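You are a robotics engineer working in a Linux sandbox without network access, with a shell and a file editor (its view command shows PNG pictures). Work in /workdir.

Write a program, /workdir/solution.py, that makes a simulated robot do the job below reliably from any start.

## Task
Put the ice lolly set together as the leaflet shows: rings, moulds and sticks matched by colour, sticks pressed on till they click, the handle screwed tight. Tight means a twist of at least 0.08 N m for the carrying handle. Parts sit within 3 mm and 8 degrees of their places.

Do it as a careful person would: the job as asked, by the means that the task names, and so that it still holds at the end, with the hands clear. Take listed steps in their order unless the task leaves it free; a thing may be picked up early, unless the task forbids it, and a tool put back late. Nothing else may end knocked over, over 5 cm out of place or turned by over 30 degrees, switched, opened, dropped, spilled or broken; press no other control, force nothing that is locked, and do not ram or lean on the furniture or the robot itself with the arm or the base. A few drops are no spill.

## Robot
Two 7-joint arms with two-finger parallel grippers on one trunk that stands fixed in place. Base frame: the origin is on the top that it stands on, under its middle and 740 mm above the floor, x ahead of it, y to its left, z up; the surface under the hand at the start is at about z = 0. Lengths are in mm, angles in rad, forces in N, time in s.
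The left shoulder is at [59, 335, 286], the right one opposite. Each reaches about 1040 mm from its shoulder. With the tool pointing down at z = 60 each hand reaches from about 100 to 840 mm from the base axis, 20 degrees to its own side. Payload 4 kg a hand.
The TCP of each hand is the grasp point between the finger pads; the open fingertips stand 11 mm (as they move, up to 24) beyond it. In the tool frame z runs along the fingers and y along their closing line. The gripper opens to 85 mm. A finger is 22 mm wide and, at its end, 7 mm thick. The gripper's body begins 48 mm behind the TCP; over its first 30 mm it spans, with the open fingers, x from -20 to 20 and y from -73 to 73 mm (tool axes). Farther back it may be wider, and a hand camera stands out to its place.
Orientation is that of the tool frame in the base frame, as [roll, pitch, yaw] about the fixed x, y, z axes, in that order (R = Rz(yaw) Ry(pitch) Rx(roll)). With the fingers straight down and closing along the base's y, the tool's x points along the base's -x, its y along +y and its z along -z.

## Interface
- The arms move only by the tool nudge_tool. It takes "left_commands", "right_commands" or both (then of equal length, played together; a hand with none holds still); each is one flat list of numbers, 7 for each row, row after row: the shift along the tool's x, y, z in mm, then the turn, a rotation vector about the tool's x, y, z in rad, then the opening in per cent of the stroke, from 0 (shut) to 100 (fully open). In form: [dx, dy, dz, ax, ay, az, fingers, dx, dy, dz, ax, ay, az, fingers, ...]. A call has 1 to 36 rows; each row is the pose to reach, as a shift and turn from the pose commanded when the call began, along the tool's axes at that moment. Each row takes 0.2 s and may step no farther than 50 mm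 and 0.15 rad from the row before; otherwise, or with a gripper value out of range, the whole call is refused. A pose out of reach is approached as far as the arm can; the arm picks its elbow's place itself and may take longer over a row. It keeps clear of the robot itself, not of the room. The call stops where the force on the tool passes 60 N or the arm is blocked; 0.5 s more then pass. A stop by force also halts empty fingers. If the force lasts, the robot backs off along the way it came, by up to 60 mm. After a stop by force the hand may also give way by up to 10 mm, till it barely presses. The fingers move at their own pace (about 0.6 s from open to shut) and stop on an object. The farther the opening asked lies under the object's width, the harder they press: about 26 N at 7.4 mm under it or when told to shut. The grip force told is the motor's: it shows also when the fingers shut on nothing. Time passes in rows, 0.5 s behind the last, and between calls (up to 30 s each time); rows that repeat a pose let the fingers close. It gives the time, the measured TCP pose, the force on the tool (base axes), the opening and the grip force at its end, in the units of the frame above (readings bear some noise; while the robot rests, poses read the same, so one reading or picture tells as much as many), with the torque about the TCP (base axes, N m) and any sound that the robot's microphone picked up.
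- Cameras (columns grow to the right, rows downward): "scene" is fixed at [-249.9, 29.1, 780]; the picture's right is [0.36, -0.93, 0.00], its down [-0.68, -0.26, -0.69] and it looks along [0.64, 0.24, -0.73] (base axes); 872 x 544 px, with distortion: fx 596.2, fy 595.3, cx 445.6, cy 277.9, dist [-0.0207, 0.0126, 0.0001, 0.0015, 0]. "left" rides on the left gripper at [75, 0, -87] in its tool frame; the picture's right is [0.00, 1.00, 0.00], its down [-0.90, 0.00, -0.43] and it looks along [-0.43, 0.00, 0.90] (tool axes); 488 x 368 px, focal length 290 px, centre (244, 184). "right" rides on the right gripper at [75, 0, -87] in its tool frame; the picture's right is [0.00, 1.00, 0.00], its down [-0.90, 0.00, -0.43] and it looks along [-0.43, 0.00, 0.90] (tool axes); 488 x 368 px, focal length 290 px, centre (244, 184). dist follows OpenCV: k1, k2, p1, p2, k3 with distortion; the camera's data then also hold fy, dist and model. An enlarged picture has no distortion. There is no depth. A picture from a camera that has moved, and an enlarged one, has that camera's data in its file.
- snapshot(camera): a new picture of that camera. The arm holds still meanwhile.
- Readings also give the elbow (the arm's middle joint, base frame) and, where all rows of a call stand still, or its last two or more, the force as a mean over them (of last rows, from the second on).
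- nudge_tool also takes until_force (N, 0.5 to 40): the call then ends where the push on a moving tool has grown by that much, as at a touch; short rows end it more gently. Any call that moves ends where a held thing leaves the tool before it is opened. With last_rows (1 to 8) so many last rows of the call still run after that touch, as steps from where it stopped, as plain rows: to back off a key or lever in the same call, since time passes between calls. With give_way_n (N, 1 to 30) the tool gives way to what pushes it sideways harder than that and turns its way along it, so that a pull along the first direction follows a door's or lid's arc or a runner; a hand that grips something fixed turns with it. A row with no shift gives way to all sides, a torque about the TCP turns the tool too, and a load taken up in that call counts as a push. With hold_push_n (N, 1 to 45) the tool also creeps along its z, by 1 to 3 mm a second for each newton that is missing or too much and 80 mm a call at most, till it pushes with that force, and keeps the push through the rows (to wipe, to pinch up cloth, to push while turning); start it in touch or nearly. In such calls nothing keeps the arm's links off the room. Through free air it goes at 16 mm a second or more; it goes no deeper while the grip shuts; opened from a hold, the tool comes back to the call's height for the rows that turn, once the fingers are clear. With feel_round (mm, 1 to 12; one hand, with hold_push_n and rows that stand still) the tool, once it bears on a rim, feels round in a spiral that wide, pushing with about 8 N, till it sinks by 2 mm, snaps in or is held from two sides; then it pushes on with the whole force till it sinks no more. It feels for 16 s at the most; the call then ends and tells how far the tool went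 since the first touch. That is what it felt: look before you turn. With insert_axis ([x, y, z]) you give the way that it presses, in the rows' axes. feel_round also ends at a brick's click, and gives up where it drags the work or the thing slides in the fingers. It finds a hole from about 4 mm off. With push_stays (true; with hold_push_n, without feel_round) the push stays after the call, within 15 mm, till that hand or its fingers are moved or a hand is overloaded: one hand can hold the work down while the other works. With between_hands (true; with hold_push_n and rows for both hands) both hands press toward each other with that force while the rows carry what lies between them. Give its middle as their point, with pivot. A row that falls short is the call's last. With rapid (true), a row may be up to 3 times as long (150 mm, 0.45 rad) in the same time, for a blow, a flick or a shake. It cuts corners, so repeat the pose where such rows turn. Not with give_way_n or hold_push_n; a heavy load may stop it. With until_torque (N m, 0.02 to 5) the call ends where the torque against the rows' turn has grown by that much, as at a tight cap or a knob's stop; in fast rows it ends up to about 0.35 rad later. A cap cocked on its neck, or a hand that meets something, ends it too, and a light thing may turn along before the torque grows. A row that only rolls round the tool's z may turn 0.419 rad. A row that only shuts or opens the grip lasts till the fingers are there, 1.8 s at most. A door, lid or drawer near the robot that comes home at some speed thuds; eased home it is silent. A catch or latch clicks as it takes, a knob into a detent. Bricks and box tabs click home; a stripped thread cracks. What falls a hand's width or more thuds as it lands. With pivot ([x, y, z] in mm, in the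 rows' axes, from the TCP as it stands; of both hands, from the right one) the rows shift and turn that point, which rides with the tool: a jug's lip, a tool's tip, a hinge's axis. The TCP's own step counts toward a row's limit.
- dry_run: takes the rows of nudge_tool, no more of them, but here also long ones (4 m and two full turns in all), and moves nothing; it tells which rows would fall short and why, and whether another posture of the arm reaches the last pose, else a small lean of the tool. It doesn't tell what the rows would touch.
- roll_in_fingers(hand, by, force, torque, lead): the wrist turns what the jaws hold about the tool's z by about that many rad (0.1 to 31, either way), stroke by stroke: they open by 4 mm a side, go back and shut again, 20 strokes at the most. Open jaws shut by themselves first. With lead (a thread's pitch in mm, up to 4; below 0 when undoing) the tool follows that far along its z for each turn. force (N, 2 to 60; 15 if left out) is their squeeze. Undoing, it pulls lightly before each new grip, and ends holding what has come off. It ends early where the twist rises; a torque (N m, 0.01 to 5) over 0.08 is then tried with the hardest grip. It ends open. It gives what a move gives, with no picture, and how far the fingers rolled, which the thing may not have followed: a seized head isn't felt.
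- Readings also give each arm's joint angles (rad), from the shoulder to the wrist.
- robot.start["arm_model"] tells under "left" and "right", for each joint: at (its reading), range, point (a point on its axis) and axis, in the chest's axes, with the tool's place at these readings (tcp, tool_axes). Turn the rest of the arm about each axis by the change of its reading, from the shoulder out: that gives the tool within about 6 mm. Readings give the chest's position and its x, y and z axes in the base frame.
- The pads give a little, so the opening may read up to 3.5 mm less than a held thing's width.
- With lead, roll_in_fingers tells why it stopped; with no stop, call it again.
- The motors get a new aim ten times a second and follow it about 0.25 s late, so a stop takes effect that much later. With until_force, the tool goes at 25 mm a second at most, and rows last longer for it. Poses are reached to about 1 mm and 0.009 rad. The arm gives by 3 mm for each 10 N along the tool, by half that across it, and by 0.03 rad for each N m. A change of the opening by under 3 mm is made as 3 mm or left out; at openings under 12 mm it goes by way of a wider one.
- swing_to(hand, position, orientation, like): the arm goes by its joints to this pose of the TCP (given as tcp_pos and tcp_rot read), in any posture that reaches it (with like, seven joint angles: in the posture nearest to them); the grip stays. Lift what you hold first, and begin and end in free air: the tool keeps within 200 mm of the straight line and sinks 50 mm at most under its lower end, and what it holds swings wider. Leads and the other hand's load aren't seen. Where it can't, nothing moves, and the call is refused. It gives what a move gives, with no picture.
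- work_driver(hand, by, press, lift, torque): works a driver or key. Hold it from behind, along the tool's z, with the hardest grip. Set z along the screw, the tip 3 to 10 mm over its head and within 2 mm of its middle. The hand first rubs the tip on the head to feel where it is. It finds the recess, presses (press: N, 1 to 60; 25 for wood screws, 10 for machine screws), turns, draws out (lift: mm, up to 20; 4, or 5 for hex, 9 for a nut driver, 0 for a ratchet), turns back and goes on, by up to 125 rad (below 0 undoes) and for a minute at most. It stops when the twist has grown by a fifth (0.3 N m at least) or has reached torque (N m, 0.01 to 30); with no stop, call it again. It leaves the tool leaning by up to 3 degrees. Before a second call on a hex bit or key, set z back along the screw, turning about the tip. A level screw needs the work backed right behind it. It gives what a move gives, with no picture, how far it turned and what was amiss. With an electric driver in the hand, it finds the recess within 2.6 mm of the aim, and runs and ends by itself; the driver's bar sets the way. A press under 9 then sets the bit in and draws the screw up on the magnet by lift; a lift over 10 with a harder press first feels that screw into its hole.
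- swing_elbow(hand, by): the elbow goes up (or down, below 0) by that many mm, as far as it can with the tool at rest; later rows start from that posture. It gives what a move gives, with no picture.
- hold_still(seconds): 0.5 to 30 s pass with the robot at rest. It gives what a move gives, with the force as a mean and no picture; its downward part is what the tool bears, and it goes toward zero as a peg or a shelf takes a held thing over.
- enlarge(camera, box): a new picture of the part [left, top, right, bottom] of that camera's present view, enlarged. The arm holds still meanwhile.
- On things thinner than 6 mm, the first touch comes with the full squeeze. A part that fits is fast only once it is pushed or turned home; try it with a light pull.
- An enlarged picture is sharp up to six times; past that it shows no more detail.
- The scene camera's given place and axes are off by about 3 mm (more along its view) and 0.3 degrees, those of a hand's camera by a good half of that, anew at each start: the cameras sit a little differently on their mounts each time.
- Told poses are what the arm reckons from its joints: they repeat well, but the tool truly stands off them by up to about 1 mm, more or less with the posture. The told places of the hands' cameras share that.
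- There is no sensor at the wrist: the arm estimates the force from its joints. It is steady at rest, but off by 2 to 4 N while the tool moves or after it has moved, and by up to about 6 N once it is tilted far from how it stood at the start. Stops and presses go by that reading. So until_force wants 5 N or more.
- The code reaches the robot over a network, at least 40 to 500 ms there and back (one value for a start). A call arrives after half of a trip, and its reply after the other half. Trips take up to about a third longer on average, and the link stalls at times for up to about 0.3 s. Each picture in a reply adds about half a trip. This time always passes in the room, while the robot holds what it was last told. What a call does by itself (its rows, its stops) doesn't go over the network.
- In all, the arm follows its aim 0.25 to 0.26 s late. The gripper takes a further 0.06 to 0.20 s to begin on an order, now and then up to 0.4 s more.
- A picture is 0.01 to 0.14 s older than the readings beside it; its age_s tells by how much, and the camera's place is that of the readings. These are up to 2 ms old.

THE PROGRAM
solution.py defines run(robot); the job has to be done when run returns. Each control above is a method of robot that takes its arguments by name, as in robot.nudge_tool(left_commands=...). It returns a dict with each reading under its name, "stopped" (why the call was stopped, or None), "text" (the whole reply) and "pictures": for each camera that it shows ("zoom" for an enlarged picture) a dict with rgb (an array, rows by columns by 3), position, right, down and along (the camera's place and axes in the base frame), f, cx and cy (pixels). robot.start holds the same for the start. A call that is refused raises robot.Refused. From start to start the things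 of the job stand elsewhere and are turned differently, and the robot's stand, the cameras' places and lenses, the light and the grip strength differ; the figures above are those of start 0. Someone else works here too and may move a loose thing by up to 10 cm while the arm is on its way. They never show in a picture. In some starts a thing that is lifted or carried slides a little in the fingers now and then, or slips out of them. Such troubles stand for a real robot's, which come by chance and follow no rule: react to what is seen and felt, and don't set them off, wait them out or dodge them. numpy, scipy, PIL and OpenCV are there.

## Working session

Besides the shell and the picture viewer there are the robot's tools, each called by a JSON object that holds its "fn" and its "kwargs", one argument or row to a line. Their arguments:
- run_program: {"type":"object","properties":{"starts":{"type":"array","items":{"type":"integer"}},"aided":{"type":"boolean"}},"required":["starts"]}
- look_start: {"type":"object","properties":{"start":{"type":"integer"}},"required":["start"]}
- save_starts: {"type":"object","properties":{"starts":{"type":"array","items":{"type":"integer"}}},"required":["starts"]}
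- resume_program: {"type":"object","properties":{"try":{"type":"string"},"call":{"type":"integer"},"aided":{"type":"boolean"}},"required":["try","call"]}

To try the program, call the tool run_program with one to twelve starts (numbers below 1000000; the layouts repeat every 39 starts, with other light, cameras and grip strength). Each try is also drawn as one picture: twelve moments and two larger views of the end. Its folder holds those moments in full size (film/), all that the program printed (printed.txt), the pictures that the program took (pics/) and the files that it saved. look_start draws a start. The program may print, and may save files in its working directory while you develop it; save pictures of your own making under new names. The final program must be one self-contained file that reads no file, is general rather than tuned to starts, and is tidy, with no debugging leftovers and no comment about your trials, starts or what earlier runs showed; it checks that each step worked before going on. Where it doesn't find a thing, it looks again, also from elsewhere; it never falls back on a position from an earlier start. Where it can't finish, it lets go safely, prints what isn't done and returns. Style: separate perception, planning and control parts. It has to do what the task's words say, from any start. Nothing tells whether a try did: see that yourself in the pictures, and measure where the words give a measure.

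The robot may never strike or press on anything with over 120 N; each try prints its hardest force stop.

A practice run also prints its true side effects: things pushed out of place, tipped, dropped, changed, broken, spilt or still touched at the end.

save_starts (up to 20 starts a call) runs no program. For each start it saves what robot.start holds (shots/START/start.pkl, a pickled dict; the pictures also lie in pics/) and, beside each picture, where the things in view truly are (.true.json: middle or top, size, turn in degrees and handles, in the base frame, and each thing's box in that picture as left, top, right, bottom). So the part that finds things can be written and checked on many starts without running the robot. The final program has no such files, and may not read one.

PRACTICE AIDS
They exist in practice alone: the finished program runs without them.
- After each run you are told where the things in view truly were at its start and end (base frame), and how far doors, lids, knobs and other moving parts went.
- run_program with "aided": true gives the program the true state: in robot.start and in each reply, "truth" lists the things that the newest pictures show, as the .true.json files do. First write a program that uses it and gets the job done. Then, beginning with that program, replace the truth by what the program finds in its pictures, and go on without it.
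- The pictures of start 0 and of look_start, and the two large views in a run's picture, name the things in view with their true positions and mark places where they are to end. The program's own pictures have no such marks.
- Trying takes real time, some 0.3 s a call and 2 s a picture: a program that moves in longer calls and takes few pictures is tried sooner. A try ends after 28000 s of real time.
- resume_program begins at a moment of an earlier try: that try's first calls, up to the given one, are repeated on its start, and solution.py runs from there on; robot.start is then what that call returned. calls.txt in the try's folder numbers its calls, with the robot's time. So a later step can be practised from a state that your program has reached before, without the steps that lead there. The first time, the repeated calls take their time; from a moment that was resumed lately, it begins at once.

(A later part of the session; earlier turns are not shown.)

```bash
cd /workdir && cat src/54_plan.py src/52_holds.py
```

```text
# ======================================================================================
# Planning: what to move next, and how
# ======================================================================================

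# How the fingers may slant to a part at most when it is put into its seat.
SEATING_SLANT = {"mould": np.radians(65), "stick": np.radians(80), "handle": np.radians(65)}
# The tilts from the upright at which a part comes to rest on the table, the handier first.
RESTING_TILTS = {"mould": np.radians([0, 86.5]), "stick": np.radians([72.6, 110.5]), "handle": np.radians([87.1])}
DETOUR = 3.5                      # what it costs to set a part down on its way
# The joints of an idle arm: folded, with the hand high and away from the work.
PARKED = {hand: np.array([pan, -0.25, 0, 1.65, 0, 1.7, 0]) for hand, pan in zip(HANDS, (-0.85, 0.85))}


@dataclass(eq=False)
class Transfer:
    """A part is taken, and put into a seat or, with none, on the table."""
    take: Access
    put: Access | None            # none once it has been given up
    seat: Seat | None
    cost: float


def other_hand(hand):
    return HANDS[1 - HANDS.index(hand)]


def cheapest(options):
    return min(filter(None, options), key=lambda option: option.cost, default=None)


def effort(takes):
    """What the easiest of these takes costs, with the detour that an unfirm hold entails."""
    return min((take.cost + DETOUR * (not take.hold.firm) for take in takes), default=50.0)


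def seating_cost(hold):
    """What a hold costs for slanting, and more where the camera looks along the part and so can't tell how it sits."""
    return abs(hold.slant) + 3.0 * (hold.slant > 0.2)


def depths_within(places):
    """How far each of some places on the table lies within the hull of them all."""
    hull = cv2.convexHull(np.float32(places[:, :2])) if len(places) else None
    return np.array([cv2.pointPolygonTest(hull, (x, y), True) for x, y, _ in places.tolist()])


def resting(part, place, tilt, yaw):
    """The part at rest on the table, its middle over a place and its axis at this tilt from the upright."""
    axis = np.cos(tilt) * UP + np.sin(tilt) * heading(yaw)
    heights, radii = PROFILES[part.kind].corners.T
    foot = place - part.length / 2 * axis * (1, 1, 0) + (radii * np.sin(tilt) - heights * np.cos(tilt)).max() * UP
    return part.placed(axial_pose(foot, axis))


class Planner:
    """Plans in a scene, for arms that tell their kinematics and joints; one works while the other is parked."""

    def __init__(self, scene, arms):
        self.scene, self.arms, self.rng = scene, arms, np.random.default_rng(0)
        self.shunned = []         # hands and tool poses with which something went wrong
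        self.halves = None        # the stand's two halves, in the order in which they are filled

    def space(self, hand, solids):
        other = self.arms[other_hand(hand)]
        return Space(self.arms[hand].kinematics, solids, other.kinematics.body(PARKED[other.hand]))

    def posture(self, hand, tool):
        """The best joints for a tool pose in free air, or None."""
        space = self.space(hand, self.scene.solids())
        costs, joints = space.best_postures(tool[None, None], self.arms[hand].joints[None])
        return joints[0, 0] if np.isfinite(costs[0]) else None

    def route(self, hand, goal, balls):
        arm, other = self.arms[hand], self.arms[other_hand(hand)]
        space = Space(arm.kinematics, self.scene.solids(), other.kinematics.body(other.joints))
        return space.route(arm.joints, goal, balls, self.rng)

    def shun(self, access):
        self.shunned.append((access.hand, access.tool))

    def aversion(self, hand, tools):
        """What tool poses cost for being like those with which this hand has failed."""
        return sum(3 * ramp(norm(tools.pos - tool.pos), 40, 15) * ramp(norm(norm(tools.rot - tool.rot)), 1.0, 0.2)
                   for failed, tool in self.shunned if failed == hand)

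    def ways(self, part, solids):
        return [UP] if holder_of(part, self.scene.fixtures.values()) else ways_out(part, solids)

    def accesses(self, part, way, origins, solids, laden):
        """The best access to a part that comes or goes this way, with each hand and hold that has one.

        origins has, for the hands and holds in question, the joints that the arm comes from."""
        found = {}
        for width in sorted({hold.width for _, hold in origins}):
            holds = list({hold: None for _, hold in origins if hold.width == width})
            index, tools, openings, costs = free_tools(part, holds, way, solids, sift=not laden)
            ends = Pose(np.stack([tools.pos, tools.backed(STANDOFF).pos, tools.pos + STANDOFF * way], 1),
                        np.repeat(tools.rot[:, None], 3, 1))
            for hand in HANDS:
                if mine := [k for k, which in enumerate(index) if (hand, holds[which]) in origins]:
                    before = np.array([origins[hand, holds[which]] for which in index[mine]])
                    totals, joints = self.space(hand, solids).best_postures(ends[mine], before, laden)
                    totals += costs[mine] + self.aversion(hand, tools[mine])
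                    for n in sorted(np.flatnonzero(np.isfinite(totals)), key=lambda n: -totals[n]):
                        k, hold = mine[n], holds[index[mine[n]]]
                        found[hand, hold] = Access(hand, part, hold, tools[k], openings[k], way, *joints[n, 1:], totals[n])
        return found

    def takes(self, part, holds, solids):
        """The best ways to take a part, one for each hand, width and slant; their cost includes the hold's."""
        takes, origins = [], {(hand, hold): self.arms[hand].joints for hand in HANDS for hold in holds}
        for way in self.ways(part, solids)[:4]:
            takes += [replace(access, cost=access.cost + access.hold.cost)
                      for access in self.accesses(part, way, origins, solids, laden=False).values()]
            if len(holds) == 1 or any(take.cost < 5 for take in takes):
                break
        return list({(take.hand, take.hold.width, take.hold.slant): take
                     for take in sorted(takes, key=lambda take: -take.cost)}.values())

    def transfer(self, takes, goal, solids, seat=None):
        """The cheapest transfer that begins with one of these takes and leaves the part as the goal stands."""
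        puts = self.accesses(goal, UP, {(take.hand, take.hold): take.lifted for take in takes}, solids, laden=True)
        return cheapest(Transfer(take, put, seat, take.cost + put.cost + bool(seat) * seating_cost(take.hold))
                        for take in takes if (put := puts.get((take.hand, take.hold))))

    def into_seat(self, takes, seat, solids):
        firm = [take for take in takes if abs(take.hold.slant) < SEATING_SLANT[seat.kind] and take.hold.firm]
        return self.transfer(firm, self.scene.seated(seat), solids, seat)

    def rests(self, part, solids):
        """Poses in which a part may be set down, at a few spots of bare table, the handiest first."""
        places = self.scene.bare
        room = gaps([solid for solid in solids if solid is not TABLE], places + 30 * UP, far=130)
        reach = np.min([np.abs(norm((places - arm.kinematics.shoulder)[:, :2]) - 430) for arm in self.arms.values()], 0)
        merit = room + 0.6 * np.minimum(depths_within(places), 60) - 0.2 * reach
        merit -= 0.12 * norm(places - self.scene.stand.pose.pos) + 0.05 * norm(places - part.middle)
        spots = []
        for place in places[[k for k in np.argsort(-merit) if room[k] > 75]]:
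            if len(spots) < 3 and all(norm(place - spot) > 160 for spot in spots):
                spots.append(place)
        return [resting(part, spot, tilt, yaw) for tilt in RESTING_TILTS[part.kind] for spot in spots
                for yaw in np.arange(8 if tilt else 1) * np.pi / 4]

    def aside(self, takes, seats, solids, beat=np.inf):
        """The best transfer to the table from where the part goes on into one of the seats, if it costs under beat."""
        best = None
        floor = min((take.cost for take in takes), default=np.inf) + DETOUR
        for rest in self.rests(takes[0].part, solids) if floor < beat else ():
            first = self.transfer(takes, rest, solids)
            if first and first.cost + DETOUR < beat:
                onward = self.takes(rest, (axial_holds if rest.axis[2] > 0.9 else all_holds)(rest.kind), solids)
                then = cheapest(self.into_seat(onward, seat, solids) for seat in seats)
                cost = first.cost + DETOUR + (then.cost if then else 3 * DETOUR + effort(onward))
                if cost < beat:
                    best, beat = replace(first, cost=cost), cost
                if beat < floor + 4:
                    break
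        return best

    def seats_for(self, part, seats=SEATS):
        occupants = self.scene.occupants()
        return [seat for seat in seats if (seat.kind, seat.colour) == (part.kind, part.colour) and seat not in occupants]

    def out_of_the_way(self, part):
        solids = self.scene.solids(part)
        return self.aside(self.takes(part, all_holds(part.kind), solids), self.seats_for(part), solids)

    def filling(self, seats):
        """The best transfer towards filling one of these seats: straight in if that is easy enough."""
        wanted = {part: mine for part in self.scene.loose() if (mine := self.seats_for(part, seats))}
        solids, best = {part: self.scene.solids(part) for part in wanted}, None
        for holds in (axial_holds, all_holds):
            takes = {part: self.takes(part, holds(part.kind), solids[part]) for part in wanted}
            best = cheapest(self.into_seat(takes[part], seat, solids[part]) for part in wanted for seat in wanted[part])
            if best and best.cost < 4:
                return best
        for part in sorted(wanted, key=lambda part: effort(takes[part])):
            best = self.aside(takes[part], wanted[part], solids[part], best.cost - 1 if best else np.inf) or best
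        return best or self.unblocking(wanted, self.scene.loose())

    def unblocking(self, parts, others):
        """A transfer that takes away one of the others, if alone or together they keep the hands from one of the parts."""
        for part in parts:
            away = {other: norm(other.middle - part.middle) for other in others if other is not part}
            near = sorted((other for other in away if away[other] < 140), key=away.get)
            now = self.effort_for(part, self.scene.solids(part)) if near else 0.0
            for gone in [[other] for other in near] + [near] * (len(near) > 1):
                helps = self.effort_for(part, self.scene.solids(part, *gone)) < now - 3
                if helps and (transfer := self.out_of_the_way(gone[0])):
                    return transfer
        return None

    def effort_for(self, part, solids):
        return effort(self.takes(part, all_holds(part.kind), solids))

    def clearing(self):
        """A transfer that takes away a part which lies on the stand, or else a bare mould that shuts it in."""
        occupants, loose = self.scene.occupants(), self.scene.loose()
        strays = [part for part in loose if norm((part.middle - self.scene.stand.pose.pos)[:2]) < 95]
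        bare = [part for seat, part in occupants.items() if seat.kind == "mould" and Seat("stick", seat.index) not in occupants]
        return cheapest(map(self.out_of_the_way, strays)) or self.unblocking(strays, loose + bare)

    def rescue(self):
        """A transfer that takes a stick or the handle away from where the moulds, once seated, would shut it in."""
        occupants = self.scene.occupants()
        moulds = solids_of(self.scene.seated(seat) for seat in SEATS if seat.kind == "mould" and seat not in occupants)
        for part in self.scene.loose():
            near = gaps(moulds, part.skin(), far=60).min() < 50
            if part.kind != "mould" and near and not holder_of(part, self.scene.fixtures.values()):
                now, later = (self.effort_for(part, self.scene.solids(part) + more) for more in ([], moulds))
                if later > max(now + 2, 4.5) and (transfer := self.out_of_the_way(part)):
                    return transfer
        return None

    def steps(self):
        """The seats in the leaflet's steps: three neighbouring moulds, the other three, their sticks, the handle."""
        if self.halves is None:
            rings, leaflet = sockets("mould", self.scene.stand), self.scene.fixtures["leaflet"].pose.pos
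            self.halves = sorted([(2, 1, 0), (5, 4, 3)], key=lambda half: norm(rings[half[1]] - leaflet))
        return [*([Seat(kind, ring) for ring in half] for kind in ("mould", "stick") for half in self.halves),
                [Seat("handle")]]

    def next_transfer(self, skipping):
        """What to move next. With skipping, a later step is begun where nothing more can be done for an earlier one."""
        occupants = self.scene.occupants()
        if transfer := self.clearing() or self.rescue():
            return transfer
        for step in self.steps():
            ready = [seat for seat in step if seat.kind != "stick" or Seat("mould", seat.index) in occupants]
            if transfer := self.filling(ready):
                return transfer
            if not skipping and any(seat not in occupants for seat in step):
                break
        return None

    def shoves(self, part, solids):
        """The best push on a part in each direction that has one."""
        for way in heading(np.arctan2(part.axis[1], part.axis[0]) + np.arange(12) * np.pi / 6):
            if (run := free_run(part, way, solids)) < 15:
                continue
            tools, costs = pushers(part, way, run, solids)
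            by, options = (run + PUSHER_GAP) * way, []
            ends = Pose(np.stack([tools.backed(STANDOFF).pos, tools.pos, tools.pos + by], 1),
                        np.repeat(tools.rot[:, None], 3, 1))
            for hand in HANDS if len(costs) else ():
                totals, joints = self.space(hand, solids).best_postures(ends, self.arms[hand].joints[None])
                totals += costs + self.aversion(hand, tools)
                if np.isfinite(totals[best := totals.argmin()]):
                    options.append(Shove(hand, part, tools[best], by, joints[best, 0], totals[best]))
            if options:
                yield cheapest(options)

    def next_shove(self):
        """The push that best frees a part of the present step; one towards the stand leads away from the table's edge."""
        occupants, options = self.scene.occupants(), []
        seats = next((step for step in self.steps() if any(seat not in occupants for seat in step)), [])
        for part in self.scene.loose():
            if self.seats_for(part, seats) and not holder_of(part, self.scene.fixtures.values()):
                solids, inwards = self.scene.solids(part), unit(self.scene.stand.pose.pos - part.middle)
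                for shove in self.shoves(part, solids):
                    pushed = part.placed(part.pose.shifted(shove.by - PUSHER_GAP * unit(shove.by)))
                    cost = shove.cost + self.effort_for(pushed, solids) - 0.02 * shove.by @ inwards
                    options.append(replace(shove, cost=cost))
        return cheapest(options)

    def onward(self, transfer, held):
        """The transfer, planned anew for the part as it now sits in the fingers; else any way to set it down."""
        tool = held.pose.inverse()
        hold = replace(transfer.take.hold, tool=tool, slant=angle_between(-tool.rot[:, 2], UP))
        takes = [replace(transfer.take, hold=hold, lifted=self.arms[transfer.take.hand].joints, cost=0.0)]
        solids, planned = self.scene.solids(), None
        if transfer.seat in self.seats_for(held):
            planned = self.into_seat(takes, transfer.seat, solids)
        elif transfer.put and not transfer.seat:
            planned = self.transfer(takes, transfer.put.part, solids)
        return planned or self.aside(takes, self.seats_for(held), solids)

    def from_the_top(self, part):
        """The best access for pressing or screwing a seated part."""
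        return cheapest(self.takes(part, axial_holds(part.kind), self.scene.solids(part)))

    def free_roll(self, hand, balls, part):
        """How far a hand round a part may roll back and forth from where it is."""
        arm, rolls = self.arms[hand], np.arange(-45, 46) * 0.1
        q = np.tile(arm.joints, (len(rolls), 1))
        q[:, 6] += rolls * arm.kinematics.roll_sign
        blocked = self.space(hand, self.scene.solids(part)).arm_gaps(q, balls) < 3
        back, forth = (side * np.abs(rolls[blocked & (side * rolls > 0)]).min(initial=9) for side in (-1, 1))
        free = rolls[(back < rolls) & (rolls < forth) & (np.abs(q[:, 6]) < 1.55)]
        return (free[0], free[-1]) if len(free) > 5 else (-0.3, 0.3)


# ======================================================================================
# Planning: ways to hold a part, and to get at it
# ======================================================================================

STANDOFF = 110.0                  # a straight way in or out is this long
PUSHER_GAP = 16.0                 # the shut fingers' middle comes down this far behind a part
# The straight stretches that the fingers may take a part by: from, to.
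SHANKS = {"mould": [(62, 78)], "stick": [(59, 93), (4, 48)], "handle": [(111, 127), (34, 105), (0, 16)]}


@dataclass(eq=False)
class Hold:
    tool: Pose                    # in the part's frame
    slant: float                  # of the fingers to the part; 0 is straight from its top
    width: int
    cost: float
    firm: bool                    # whether the shank held stays outside when the part is seated


def make_hold(kind, shank, height, slant, depth):
    """The fingers round a shank, with the part's axis at this height depth mm beyond the TCP; None if that fails."""
    profile = PROFILES[kind]
    width = round(2 * float(profile.radius_at(np.mean(shank))))
    tool = Pose(height * UP, turn(Y, np.pi + slant)).backed(depth)
    x, _, z = tool.local(np.outer(np.arange(*shank), UP)).T
    bite = np.minimum(11 - np.abs(x), np.minimum(fingertip(width) - z, z + 12))
    centres, radii = gripper_balls(width + 4)
    swept = np.vstack([tool.backed(by).apply(centres) for by in (-1, 6, 15, 30)])
    if bite.max() < 4 or gaps([Turned(ORIGIN, profile)], swept, np.tile(radii, 4)).min() < 0.5:
        return None
    return Hold(tool, slant, width, 2 * ramp(bite.max(), 10, 3) ** 2 + ramp((bite > 0).sum(), 16, 6), shank[0] > 30)


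@cache
def axial_holds(kind):
    """The hold straight from the top, which presses and screws."""
    return [make_hold(kind, SHANKS[kind][0], {"mould": 74, "stick": 84.5, "handle": 129}[kind], 0.0, 0)]


@cache
def all_holds(kind):
    holds = list(axial_holds(kind))
    for shank, slant, depth in itertools.product(SHANKS[kind], np.radians(range(15, 151, 15)), (6, 12, 16, 20)):
        for height in np.linspace(shank[0] + 8, shank[1] - 8, 1 + (shank[1] - shank[0]) // 20):
            holds += [make_hold(kind, shank, height, side * slant, depth) for side in (1, -1)]
    return [hold for hold in holds if hold]


def ways_out(part, solids):
    """The directions in which a part comes away, the freest first; none where something lies on it."""
    ways = unit([UP, *(UP + lean * heading(angle) for lean in (0.3, 0.8) for angle in np.arange(8) * np.pi / 4)])
    lifts = np.array([3, 6, 10, 16, 25, 40, 60, 85, STANDOFF])
    gap = gaps(solids, part.skin() + (ways[:, None] * lifts[:, None])[:, :, None], far=8).min(-1)
    room = gaps(solids, part.middle + STANDOFF * ways, far=90)
    merit = gap.mean(-1) + 0.04 * room + 6 * ways[:, 2]
    return [ways[k] for k in np.argsort(-merit) if gap[k].min() > -2]


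def crowding(tools, moves, width, solids):
    """What tool poses (N) cost for how near the gripper comes to the solids when it shifts by moves (..., 3)."""
    centres, radii = gripper_balls(width)
    wanted = np.interp(centres[:, 2], (-130, -30, 10), (22, 10, 6))
    grazing = 2 * UP              # the fingertips may come down to what a part lies on
    gap = gaps(solids, tools.apply(centres)[:, None] + (moves + grazing)[..., None, :], radii, far=wanted.max())
    share = (gap / wanted).min((1, 2), initial=1)
    return np.where(share > 0.22, 6 * (1 - share) ** 2, np.inf)


@dataclass(eq=False)
class Access:
    """How an arm gets at a part in one pose: the bare hand comes and goes along the fingers, the part along way."""
    hand: str
    part: Thing
    hold: Hold
    tool: Pose
    opening: float
    way: np.ndarray
    backed: np.ndarray            # the joints at the far end of either way
    lifted: np.ndarray
    cost: float

    def tool_at(self, part):
        """The tool's pose for the same hold on the part, when that is found to lie a little differently."""
        spin = rotation_onto(self.part.axis, part.axis)
        return Pose(part.pose.pos + spin @ (self.tool.pos - self.part.pose.pos), spin @ self.tool.rot)


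def free_tools(part, holds, way, solids, sift):
    """The spins of holds of one width that leave the gripper room: the holds' indices, tools, openings, costs.

    With sift, only the most promising of the holds that slant alike is followed up at each spin."""
    width, steps = holds[0].width, np.array([0, 12, 30, 60, STANDOFF])[:, None]
    spins = np.radians(np.arange(0, 360, 15 if part.axis[2] > 0.8 else 7.5))
    tools = part.pose @ Pose(np.zeros((len(spins), 3)), turn(UP, spins)) @ Pose(
        np.array([[hold.tool.pos] for hold in holds]), np.array([[hold.tool.rot] for hold in holds]))
    downward = tools.rot[..., 2, 2] < -0.1
    promise = np.full(downward.shape, np.inf)
    promise[downward] = crowding(tools[downward], 0 * UP, width + 7, solids)
    if sift:
        promise += [[hold.cost] for hold in holds]
        slants = np.array([hold.slant for hold in holds])
        for alike in slants == np.unique(slants)[:, None]:
            promise[alike[:, None] & (promise > promise[alike].min(0))] = np.inf
    index, spin = np.nonzero(np.isfinite(promise))
    tools = tools[index, spin]
    carrying = crowding(tools, steps * way, width, solids)
    costs, openings = np.full(len(index), np.inf), np.zeros(len(index))
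    for opening, narrowness in ((width + 20, 0), (width + 12, 0.6), (width + 7, 1.8)):
        rest = np.flatnonzero(costs > carrying + narrowness)
        bare = crowding(tools[rest], -steps * tools.rot[rest, None, :, 2], opening, solids)
        tried = np.maximum(carrying[rest], bare) + narrowness
        openings[rest[tried < costs[rest]]] = opening
        costs[rest] = np.minimum(costs[rest], tried)
    costs += 0.8 * np.arccos(np.clip(-tools.rot[:, 2, 2], -1, 1)) ** 2
    free = np.isfinite(costs)
    return index[free], tools[free], openings[free], costs[free]


@dataclass(eq=False)
class Shove:
    """The shut fingers come down behind a part that they can't take, and push it away."""
    hand: str
    part: Thing
    tool: Pose
    by: np.ndarray
    backed: np.ndarray            # the joints at the far end of the way in
    cost: float


def free_run(part, way, solids):
    """How far a part can slide along a level way without coming up against something, up to 60 mm."""
    runs = np.arange(0, 71, 5)
    gap = gaps(solids, part.skin() + 2 * UP + (runs[:, None] * way)[:, None], far=1).min(-1)
    return runs[gap < min(gap[0], 0) - 1].min(initial=70) - 10


def pushers(part, way, run, solids):
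    """Tool poses behind a part from which the shut fingers have room to push it so far along a way, and their costs."""
    skin = part.skin() - part.middle
    in_line = skin[np.abs(skin @ np.cross(UP, way)) < 14]
    tip = part.middle + ((in_line @ way).min() - PUSHER_GAP) * way + skin[:, 2].min() * UP
    leans = [ORIGIN.rot, *(turn(heading(k * np.pi / 3), lean) for lean in (0.3, 0.7) for k in range(6))]
    poses = [(tip + lift * UP, lean @ pointing_down(k * np.pi / 4)) for lift in (3, 11) for lean in leans for k in range(8)]
    tools = Pose(*map(np.array, zip(*poses))).backed(fingertip(0))
    back = -np.array([0, 12, 30, 60, STANDOFF])[:, None] * tools.rot[:, None, :, 2]
    push = np.linspace(0, run + PUSHER_GAP, 7)[:, None] * way
    costs = np.max([crowding(tools, back, 0, [*solids, *part.solids]), crowding(tools, push, 0, solids),
                    crowding(tools, push[-1] + back, 0, solids)], 0)
    costs += 0.8 * np.arccos(np.clip(-tools.rot[:, 2, 2], -1, 1)) ** 2 + 0.1 * (tools.backed(-fingertip(0)).pos - tip)[:, 2]
    return tools[np.isfinite(costs)], costs[np.isfinite(costs)]
```

```bash
cd /workdir && cat src/35_scene.py src/00_head.py dev/debug.py dev/feel_exp.py
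```

```text
# ======================================================================================
# Perception: the scene as far as it is known
# ======================================================================================

TALLEST = 280.0                   # nothing on the table reaches higher


class Seat(NamedTuple):
    """A place on the stand: for a mould or a stick at one of the rings, or for the handle."""
    kind: str
    index: int = 0

    @property
    def colour(self):
        return "pale" if self.kind == "handle" else RING_COLOURS[self.index]


SEATS = [*(Seat(kind, ring) for kind in ("mould", "stick") for ring in range(6)), Seat("handle")]


class Scene:
    """The fixtures, the parts that are in no hand, and the surroundings."""

    def __init__(self, columns):
        self.robot = [*MAST, *columns]
        self.fixtures, self.parts = {}, []
        self.fastened = set()     # the seats whose stick has clicked, or whose handle is tight
        self.ghosts = []          # the parts that weren't there when a hand came for them
        self.surroundings = [replace(TABLE, pose=TABLE.pose.shifted(TALLEST * UP))]       # till it has been seen
        self.bare = np.zeros((0, 3))

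    @property
    def stand(self):
        return self.fixtures["stand"]

    def solids(self, *without):
        things = [thing for thing in (*self.fixtures.values(), *self.parts) if thing not in without]
        return [*self.surroundings, *self.robot, *solids_of(things)]

    def seated(self, seat):
        """The part as it is to stand in a seat."""
        return Thing(seat.kind, seat.colour, axial_pose(sockets(seat.kind, self.stand)[seat.index]))

    def seat_of(self, part):
        if holder_of(part, [self.stand]):
            seat = Seat(part.kind, int(norm(sockets(part.kind, self.stand) - part.pose.pos).argmin()))
            return seat if seat.colour == part.colour else None
        return None

    def occupants(self):
        return {seat: part for part in self.parts if (seat := self.seat_of(part))}

    def loose(self):
        return [part for part in self.parts if not self.seat_of(part)]

    def settled(self, part, instead_of):
        return settled(part, self.fixtures.values(), self.solids(instead_of))

    def add(self, part):
        self.parts.append(part)
        self.ghosts = [ghost for ghost in self.ghosts if norm(ghost.middle - part.middle) > 30]

    def revise(self, old, new):
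        self.parts[self.parts.index(old)] = new

    def move_stand(self, stand):
        """Takes the stand, with all that it carries, to be as newly found."""
        change = stand.pose @ self.stand.pose.inverse()
        for part in self.occupants().values():
            self.revise(part, part.carried(change))
        self.fixtures["stand"] = replace(stand, load=())

    def check_part(self, part, views):
        """Fits a part to close pictures and returns it as they have it, or None if they don't show it."""
        if seat := self.seat_of(part):
            return self.occupants()[seat] if self.check_stand(views) and self.shows(seat, views) else None
        spread = CLOSE_UP_STANDING if part.axis[2] > 0.99 else CLOSE_UP_LYING
        found, = fit([part], views, self.solids(part), reaches=(9, 6, 4, 2), spread=spread)
        newest, = fit([found], views[-1:], self.solids(part), reaches=(2.5,), spread=IN_ITS_SEAT)
        if found.support < SEEN or newest.support < GLIMPSED:
            return None
        found = self.settled(found, part)
        self.revise(part, found)
        return found

    def check_stand(self, views):
        """Fits the stand and its load to close pictures that show enough of it; tells whether it may be there."""
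        ring_tops = sockets("mould", self.stand) + RING.length * UP
        if np.any([view.covers(ring_tops) for view in views], 0).sum() < 3:
            return True
        occupants = self.occupants()
        load = tuple(self.seated(seat).carried(self.stand.pose.inverse()) for seat in occupants if seat.kind != "handle")
        around = self.solids(self.stand, *(part for part in occupants.values() if part.kind != "handle"))
        stand, = fit([replace(self.stand, load=load)], views, around, reaches=(8, 5, 3, 2), spread=CLOSE_UP_FIXTURE)
        if stand.support > SEEN:
            self.move_stand(stand)
        return stand.support > SEEN

    def shows(self, seat, views, ghosts=()):
        """Whether the pictures bear out the part in a seat; a stick vouches for the mould that it hides."""
        occupants, above = self.occupants(), Seat("stick", seat.index)
        if seat.kind == "mould" and above in occupants and self.shows(above, views, ghosts):
            return True
        found, = fit([occupants[seat]], views, self.solids(occupants[seat]), reaches=(4, 2.5), spread=IN_ITS_SEAT)
        return found.support > GLIMPSED + doubt(found, ghosts)

    def take_in(self, views, eyes, held, wide):
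        """Finds everything but the parts held anew in pictures of the whole table; tells whether they show the fixtures."""
        found = find_fixtures(views, eyes)
        if "stand" in found and "stand" in self.fixtures:
            stand = found.pop("stand")
            if stand.pose.rot[:, 0] @ self.stand.pose.rot[:, 0] < 0:       # it looks the same from opposite sides
                stand = stand.placed(Pose(stand.pose.pos, stand.pose.rot @ turn(UP, np.pi)))
            self.move_stand(stand)
        self.fixtures.update(found)
        if len(self.fixtures) < len(FIXTURES):
            return False
        fixtures = list(self.fixtures.values())
        volume = Volume(views, fixtures, wide)
        riders = [part for seat, part in self.occupants().items() if self.shows(seat, views, self.ghosts)]
        parts = find_parts(views, volume, fixtures, [TABLE, *self.robot], [*riders, *held], self.loose(), self.ghosts)
        things = fit([*fixtures, *parts], views, [*self.robot, *solids_of(riders)], reaches=(3, 2), eyes=eyes)
        self.fixtures, self.parts = dict(zip(self.fixtures, things)), [*riders, *things[len(fixtures):]]
        self.surroundings = [TABLE, find_wall(volume, self.fixtures["leaflet"]),
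                             *find_clutter(volume, [*self.robot, *solids_of(things)])]
        self.parts = [self.settled(brought_down(part, views, fixtures, self.solids(part)), part) for part in self.parts]
        for seat in self.occupants():
            if seat.kind == "stick":              # it stands on a mould, which it may hide
                mould = self.seated(Seat("mould", seat.index))
                self.parts = [mould, *(part for part in self.parts if part.kind != "mould" or not rivals(part, mould))]
        self.fastened &= set(self.occupants())
        self.bare = find_bare_table(volume)
        return True


def check_held(held, view, tool, around):
    """The part in the fingers, in the tool frame, as a picture taken at this tool pose has it.

    One picture leaves much open, so the part is taken to sit as before unless another place explains clearly more."""
    def fitted(change, reaches, spread):
        return fit([held.carried(tool @ change)], [view], around, reaches, spread, tool.rot)[0]

    kept = fitted(ORIGIN, (4, 2.5, 1.5), IN_THE_FINGERS)
    if kept.support > 0.92:
        return kept.carried(tool.inverse())
    depth, pixel = norm(kept.middle - view.camera.pos), norm(tool.pos - view.camera.pos) / view.focal
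    telling = view.open * view.beside([solid for solid in around if isinstance(solid, Turned) and (
        solid.tint == held.colour or norm(solid.bounds[0] - view.camera.pos) < depth + 20)], 1)
    evidence = (2 * ramp(view.tints[..., TINTS.index(held.colour)], 0.1, 0.5) - 1) * telling
    trust = 0.02 if held.colour == "pale" else 0.3                # in its tint; white in shade looks like wood

    def merit(part):
        """The outline borne out and the area of the right tint covered, less a toll for having moved."""
        area = (evidence * (1 - view.beside(part.solids))).sum() * pixel ** 2
        toll = 0 if part is kept else 13 + part.offset_from(kept)
        return 100 * part.support + trust * area - (0.15 + 2 * trust) * toll

    down, grip = unit(tool.rot[2] * (-1, 0, -1)), np.array([0, 0, 12.0])
    changes = [Pose(grip - turn(Y, pivot) @ grip + slide, turn(Y, pivot)) for pivot in (0, 0.25, -0.25, 0.5, -0.5)
               for slide in (0 * X, 9 * down, 18 * down, 9 * held.axis, -9 * held.axis)]
    moved = [part for change in changes if (part := fitted(change, (8, 5, 3, 1.5), SLID_IN_THE_FINGERS)).support > SEEN]
    return max([kept, *moved], key=merit).carried(tool.inverse())
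"""Puts the ice lolly set together: moulds into the rings, sticks onto the moulds, handle onto the stud.

The file runs from the bottom layer up: geometry, shapes, perception, planning, control, the job.
Lengths are in mm, angles in rad, forces in N, torques in N m; places are in the robot's base frame.
"""
import itertools
from contextlib import contextmanager, suppress
from dataclasses import dataclass, replace
from functools import cache, cached_property
from typing import NamedTuple

import cv2
import numpy as np
from scipy import ndimage
from scipy.sparse.csgraph import dijkstra
from scipy.spatial.transform import Rotation

HANDS = ("left", "right")
COLOURS = ("blue", "green", "red")
X, Y, UP = np.eye(3)


# ======================================================================================
# Geometry
# ======================================================================================

def norm(v):
    return np.linalg.norm(v, axis=-1)


def unit(v):
    v = np.asarray(v, float)
    return v / np.maximum(norm(v), 1e-9)[..., None]


def wrap(angle):
    return (angle + np.pi) % (2 * np.pi) - np.pi


def ramp(value, zero, one):
    return np.clip((value - zero) / (one - zero), 0, 1)


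def heading(angle):
    """Level unit vector(s) at this angle from the base's x."""
    return np.stack([np.cos(angle), np.sin(angle), np.zeros_like(angle, dtype=float)], -1)


def turn(axis, angle):
    """Rotation matrices about one unit axis, for one angle or an array of them."""
    k = np.array([[0, -axis[2], axis[1]], [axis[2], 0, -axis[0]], [-axis[1], axis[0], 0]], float)
    angle = np.asarray(angle, float)[..., None, None]
    return np.eye(3) + np.sin(angle) * k + (1 - np.cos(angle)) * (k @ k)


def from_rotvec(v):
    return Rotation.from_rotvec(v).as_matrix()


def to_rotvec(rot):
    return Rotation.from_matrix(rot).as_rotvec()


def angle_between(a, b):
    return float(np.arccos(np.clip(unit(a) @ unit(b), -1, 1)))


def rotation_onto(a, b):
    """The smallest rotation that takes direction a to direction b."""
    return from_rotvec(unit(np.cross(a, b)) * angle_between(a, b))


def frame_about(axis):
    """Frame(s) whose z is this axis and whose y is level."""
    side = unit(np.cross(UP, axis) + 1e-6 * Y)
    return np.stack([np.cross(side, axis), side, axis], -1)


def pointing_down(yaw):
    """Tool axes with the fingers straight down and the camera's side towards this yaw."""
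    return np.column_stack([heading(yaw), np.cross(-UP, heading(yaw)), -UP])


@dataclass
class Pose:
    """A place and axes; both may carry a leading batch dimension."""
    pos: np.ndarray
    rot: np.ndarray

    def __getitem__(self, index):
        return Pose(self.pos[index], self.rot[index])

    def __matmul__(self, other):
        return Pose(self.pos + (self.rot @ other.pos[..., None])[..., 0], self.rot @ other.rot)

    def inverse(self):
        back = np.swapaxes(self.rot, -1, -2)
        return Pose(-(back @ self.pos[..., None])[..., 0], back)

    def apply(self, points):
        """Points (K, 3) given in these axes, in the outer frame: (..., K, 3)."""
        return points @ np.swapaxes(self.rot, -1, -2) + self.pos[..., None, :]

    def local(self, points):
        """Points of the outer frame in these axes."""
        return (points - self.pos) @ self.rot

    def local_columns(self, points):
        """As local, but quicker for many points (3, N) of single precision."""
        return np.float32(self.rot.T) @ (points - np.float32(self.pos)[:, None])

    def shifted(self, by):
        return Pose(self.pos + by, self.rot)

    def backed(self, by):
        """Drawn back along its own z."""
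        return Pose(self.pos - by * self.rot[..., 2], self.rot)


ORIGIN = Pose(np.zeros(3), np.eye(3))


def flat_pose(x, y, yaw):
    return Pose(np.stack([x, y, np.zeros_like(x, dtype=float)], -1), turn(UP, yaw))


def axial_pose(foot, axis=UP):
    return Pose(np.asarray(foot, float), frame_about(unit(axis)))

# ---- development hooks
import pickle, time, traceback, resource
cv2.setNumThreads(1)
np.set_printoptions(suppress=True, linewidth=250)
_N={'stand':'lolly stand','leaflet':'lolly leaflet','stick board':'stick board','mould board':'mould board','mould':'lolly mould','stick':'lolly stick','handle':'carrying handle'}
class Recorder:
    def __init__(s, robot):
        s.r=robot; s.start=robot.start; s.Refused=robot.Refused; s.f=open('calls.pkl','wb'); s.truth=[]; s.t=0; s.n=0
        pickle.dump({k:v for k,v in robot.start.items() if k!='pictures'},s.f)
    def __getattr__(s, name):
        def call(**kw):
            s.n+=1
            if s.t>_LIMIT or _TROUBLES[0]>_MOST: raise SystemError('dev abort')
            try: r=getattr(s.r,name)(**kw)
            except s.Refused as e:
                pickle.dump((name,kw,str(e)),s.f); print(f'   #{s.n} REFUSED',name,str(e)[:300]); raise
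            c=dict(r); c['pictures']={k:{**v,'rgb':cv2.imencode('.png',v['rgb'])[1]} for k,v in (r.get('pictures') or {}).items()}
            pickle.dump((name,kw,c),s.f); s.f.flush()
            if r.get('pictures') and r.get('truth') is not None: s.truth=r['truth']
            s.t=r.get('t',s.t)
            if name=='dry_run':
                if 'fall short' in r['text']: print('   dry',r['text'][:300])
            elif name!='snapshot':
                h=kw.get('hand') or ('left' if 'left_commands' in kw else 'right')
                extra=[l[:160] for l in r['text'].split('\n') if not l.startswith(('left','right','chest','t:','truth'))]
                o={k:v for k,v in kw.items() if k not in('hand','position','orientation','like','left_commands','right_commands')}
                print(f"   #{s.n} {s.t:.0f}s {name[:5]} {h[0]}",r[h+'_tcp_pos'],'F',r[h+'_contact_force'],'Mz',r[h+'_moment'][2],'w',r[h+'_grip_width'],*([o] if o else []),*extra)
            return r
        return call
def _err(thing):
    c=[np.array(t['centre']) for t in _R.truth if t['name']==_N[thing.kind]]
    m=thing.middle if thing.kind in PROFILES else thing.pose.pos+22*UP
    return min((m-x for x in c),key=norm).round(1) if c else None
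def _hook(owner,name,after):
    f=owner[name] if isinstance(owner,dict) else getattr(owner,name)
    def g(*a,**k):
        t=time.process_time(); r=f(*a,**k); after(r,time.process_time()-t,*a); return r
    if isinstance(owner,dict): owner[name]=g
    else: setattr(owner,name,g)
def _tr(t): return t and f"{t.take.part.name} {t.take.part.middle.round()} tilt{np.degrees(np.arccos(t.take.part.axis[2])):.0f} {t.take.hand} slant{np.degrees(t.take.hold.slant):.0f} w{t.take.hold.width} open{t.take.opening:.0f} -> {tuple(t.seat) if t.seat else t.put.part.middle.round()} cost {t.take.cost:.1f}+{t.put.cost:.1f}"
_hook(Planner,'next_transfer',lambda r,dt,*a: print(f'PLAN {_R.t:.0f}s ({dt:.0f}s)',_tr(r),flush=True))
_hook(Planner,'next_shove',lambda r,dt,*a: print(f'SHOVE {_R.t:.0f}s ({dt:.0f}s)',r and (r.part.name,r.hand,r.tool.pos.round(),r.by.round(),round(r.cost,1))))
_hook(Planner,'onward',lambda r,dt,*a: print(f' onward ({dt:.0f}s)',_tr(r)))
_hook(Scene,'take_in',lambda r,dt,s,*a: print(f'SURVEY {_R.t:.0f}s ({dt:.0f}s)',r,len(s.parts),'seated',len(s.occupants()) if r else 0,[f'{p.name} {p.support:.2f}' for p in s.parts if p.support<0.75],f'{resource.getrusage(0).ru_maxrss//1024}MB'))
_hook(Scene,'check_part',lambda r,dt,s,p,*a: print('  part',p.name,f'({dt:.1f}s)',*(('sup',round(r.support,2),'moved',(r.middle-p.middle).round(1),'err',_err(r)) if r else ('NOT SEEN',_err(p)))))
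_hook(Scene,'check_stand',lambda r,dt,s,*a: print('  stand',r,s.stand.pose.pos.round(1),round(np.degrees(np.arctan2(s.stand.pose.rot[1,0],s.stand.pose.rot[0,0])),1),'sup',round(s.stand.support,2),'err',_err(s.stand)))
_hook(globals(),'fit',lambda r,dt,*a: r and len(a)>1 and _SUP.append(r[0].support))
_SUP=[]
_hook(Scene,'shows',lambda r,dt,s,seat,*v: print('  shows',tuple(seat),r,round(_SUP[-1],2)))
_hook(globals(),'check_held',lambda r,dt,h,v,tool,ar: print('  held',f'({dt:.1f}s)',*(('sup',round(r.support,2),'foot',r.pose.pos.round(1),'moved',(r.pose.pos-h.pose.pos).round(1),'axis',r.axis.round(3),'err',_err(r.carried(tool))) if r else ('NOT SEEN',))))
_LIMIT,_MOST,_TROUBLES=3200,12,[0]
def _count(self,*a): _TROUBLES[0]+=not isinstance(self,Change); Exception.__init__(self,*a)
Trouble.__init__=_count
_run=run
def run(robot):
    global _R
    _R=Recorder(robot); import builtins; log=open('log.txt','w')
    globals()['print']=lambda *a,**k: builtins.print(*a,file=log,flush=True)
    try: _run(_R)
    except Exception: print(traceback.format_exc()); builtins.print('EXCEPTION')
    print(f'END {_R.t:.0f}s cpu {time.process_time():.0f}s')
import numpy as np
from scipy.spatial.transform import Rotation as R
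def run(robot):
    h='left'; r=robot.start
    def rot(r): return R.from_euler('xyz',r[h+'_tcp_rot']).as_matrix()
    def show(r,tag):
        print(tag,r['t'],r[h+'_tcp_pos'],r[h+'_contact_force'],r[h+'_grip_width'],[l for l in r['text'].split('\n') if not l.startswith(('left','right','chest','t:','truth'))])
    def move(r,d,**k):
        d=np.array(d,float)@rot(r); n=int(np.linalg.norm(d)/4)+1
        return robot.nudge_tool(**{h+'_commands':[x for i in range(1,n+1) for x in [*(d*i/n).tolist(),0,0,0,0]]},**k)
    def truth():
        s=robot.snapshot(camera='scene'); print('  ',[(t['name'],t['centre'],t.get('tilt'),t.get('yaw')) for t in s['truth'] if t['name'] in('lolly stand','carrying handle')])
    show(r,'start'); truth()
    r=move(r,(0,0,-14)); show(r,'down')
    r=robot.nudge_tool(**{h+'_commands':[0,0,0,0,0,0,0]*3},hold_push_n=8,feel_round=6,insert_axis=(np.array([0,0,-1.])@rot(r)).tolist()); show(r,'feel'); truth()
```

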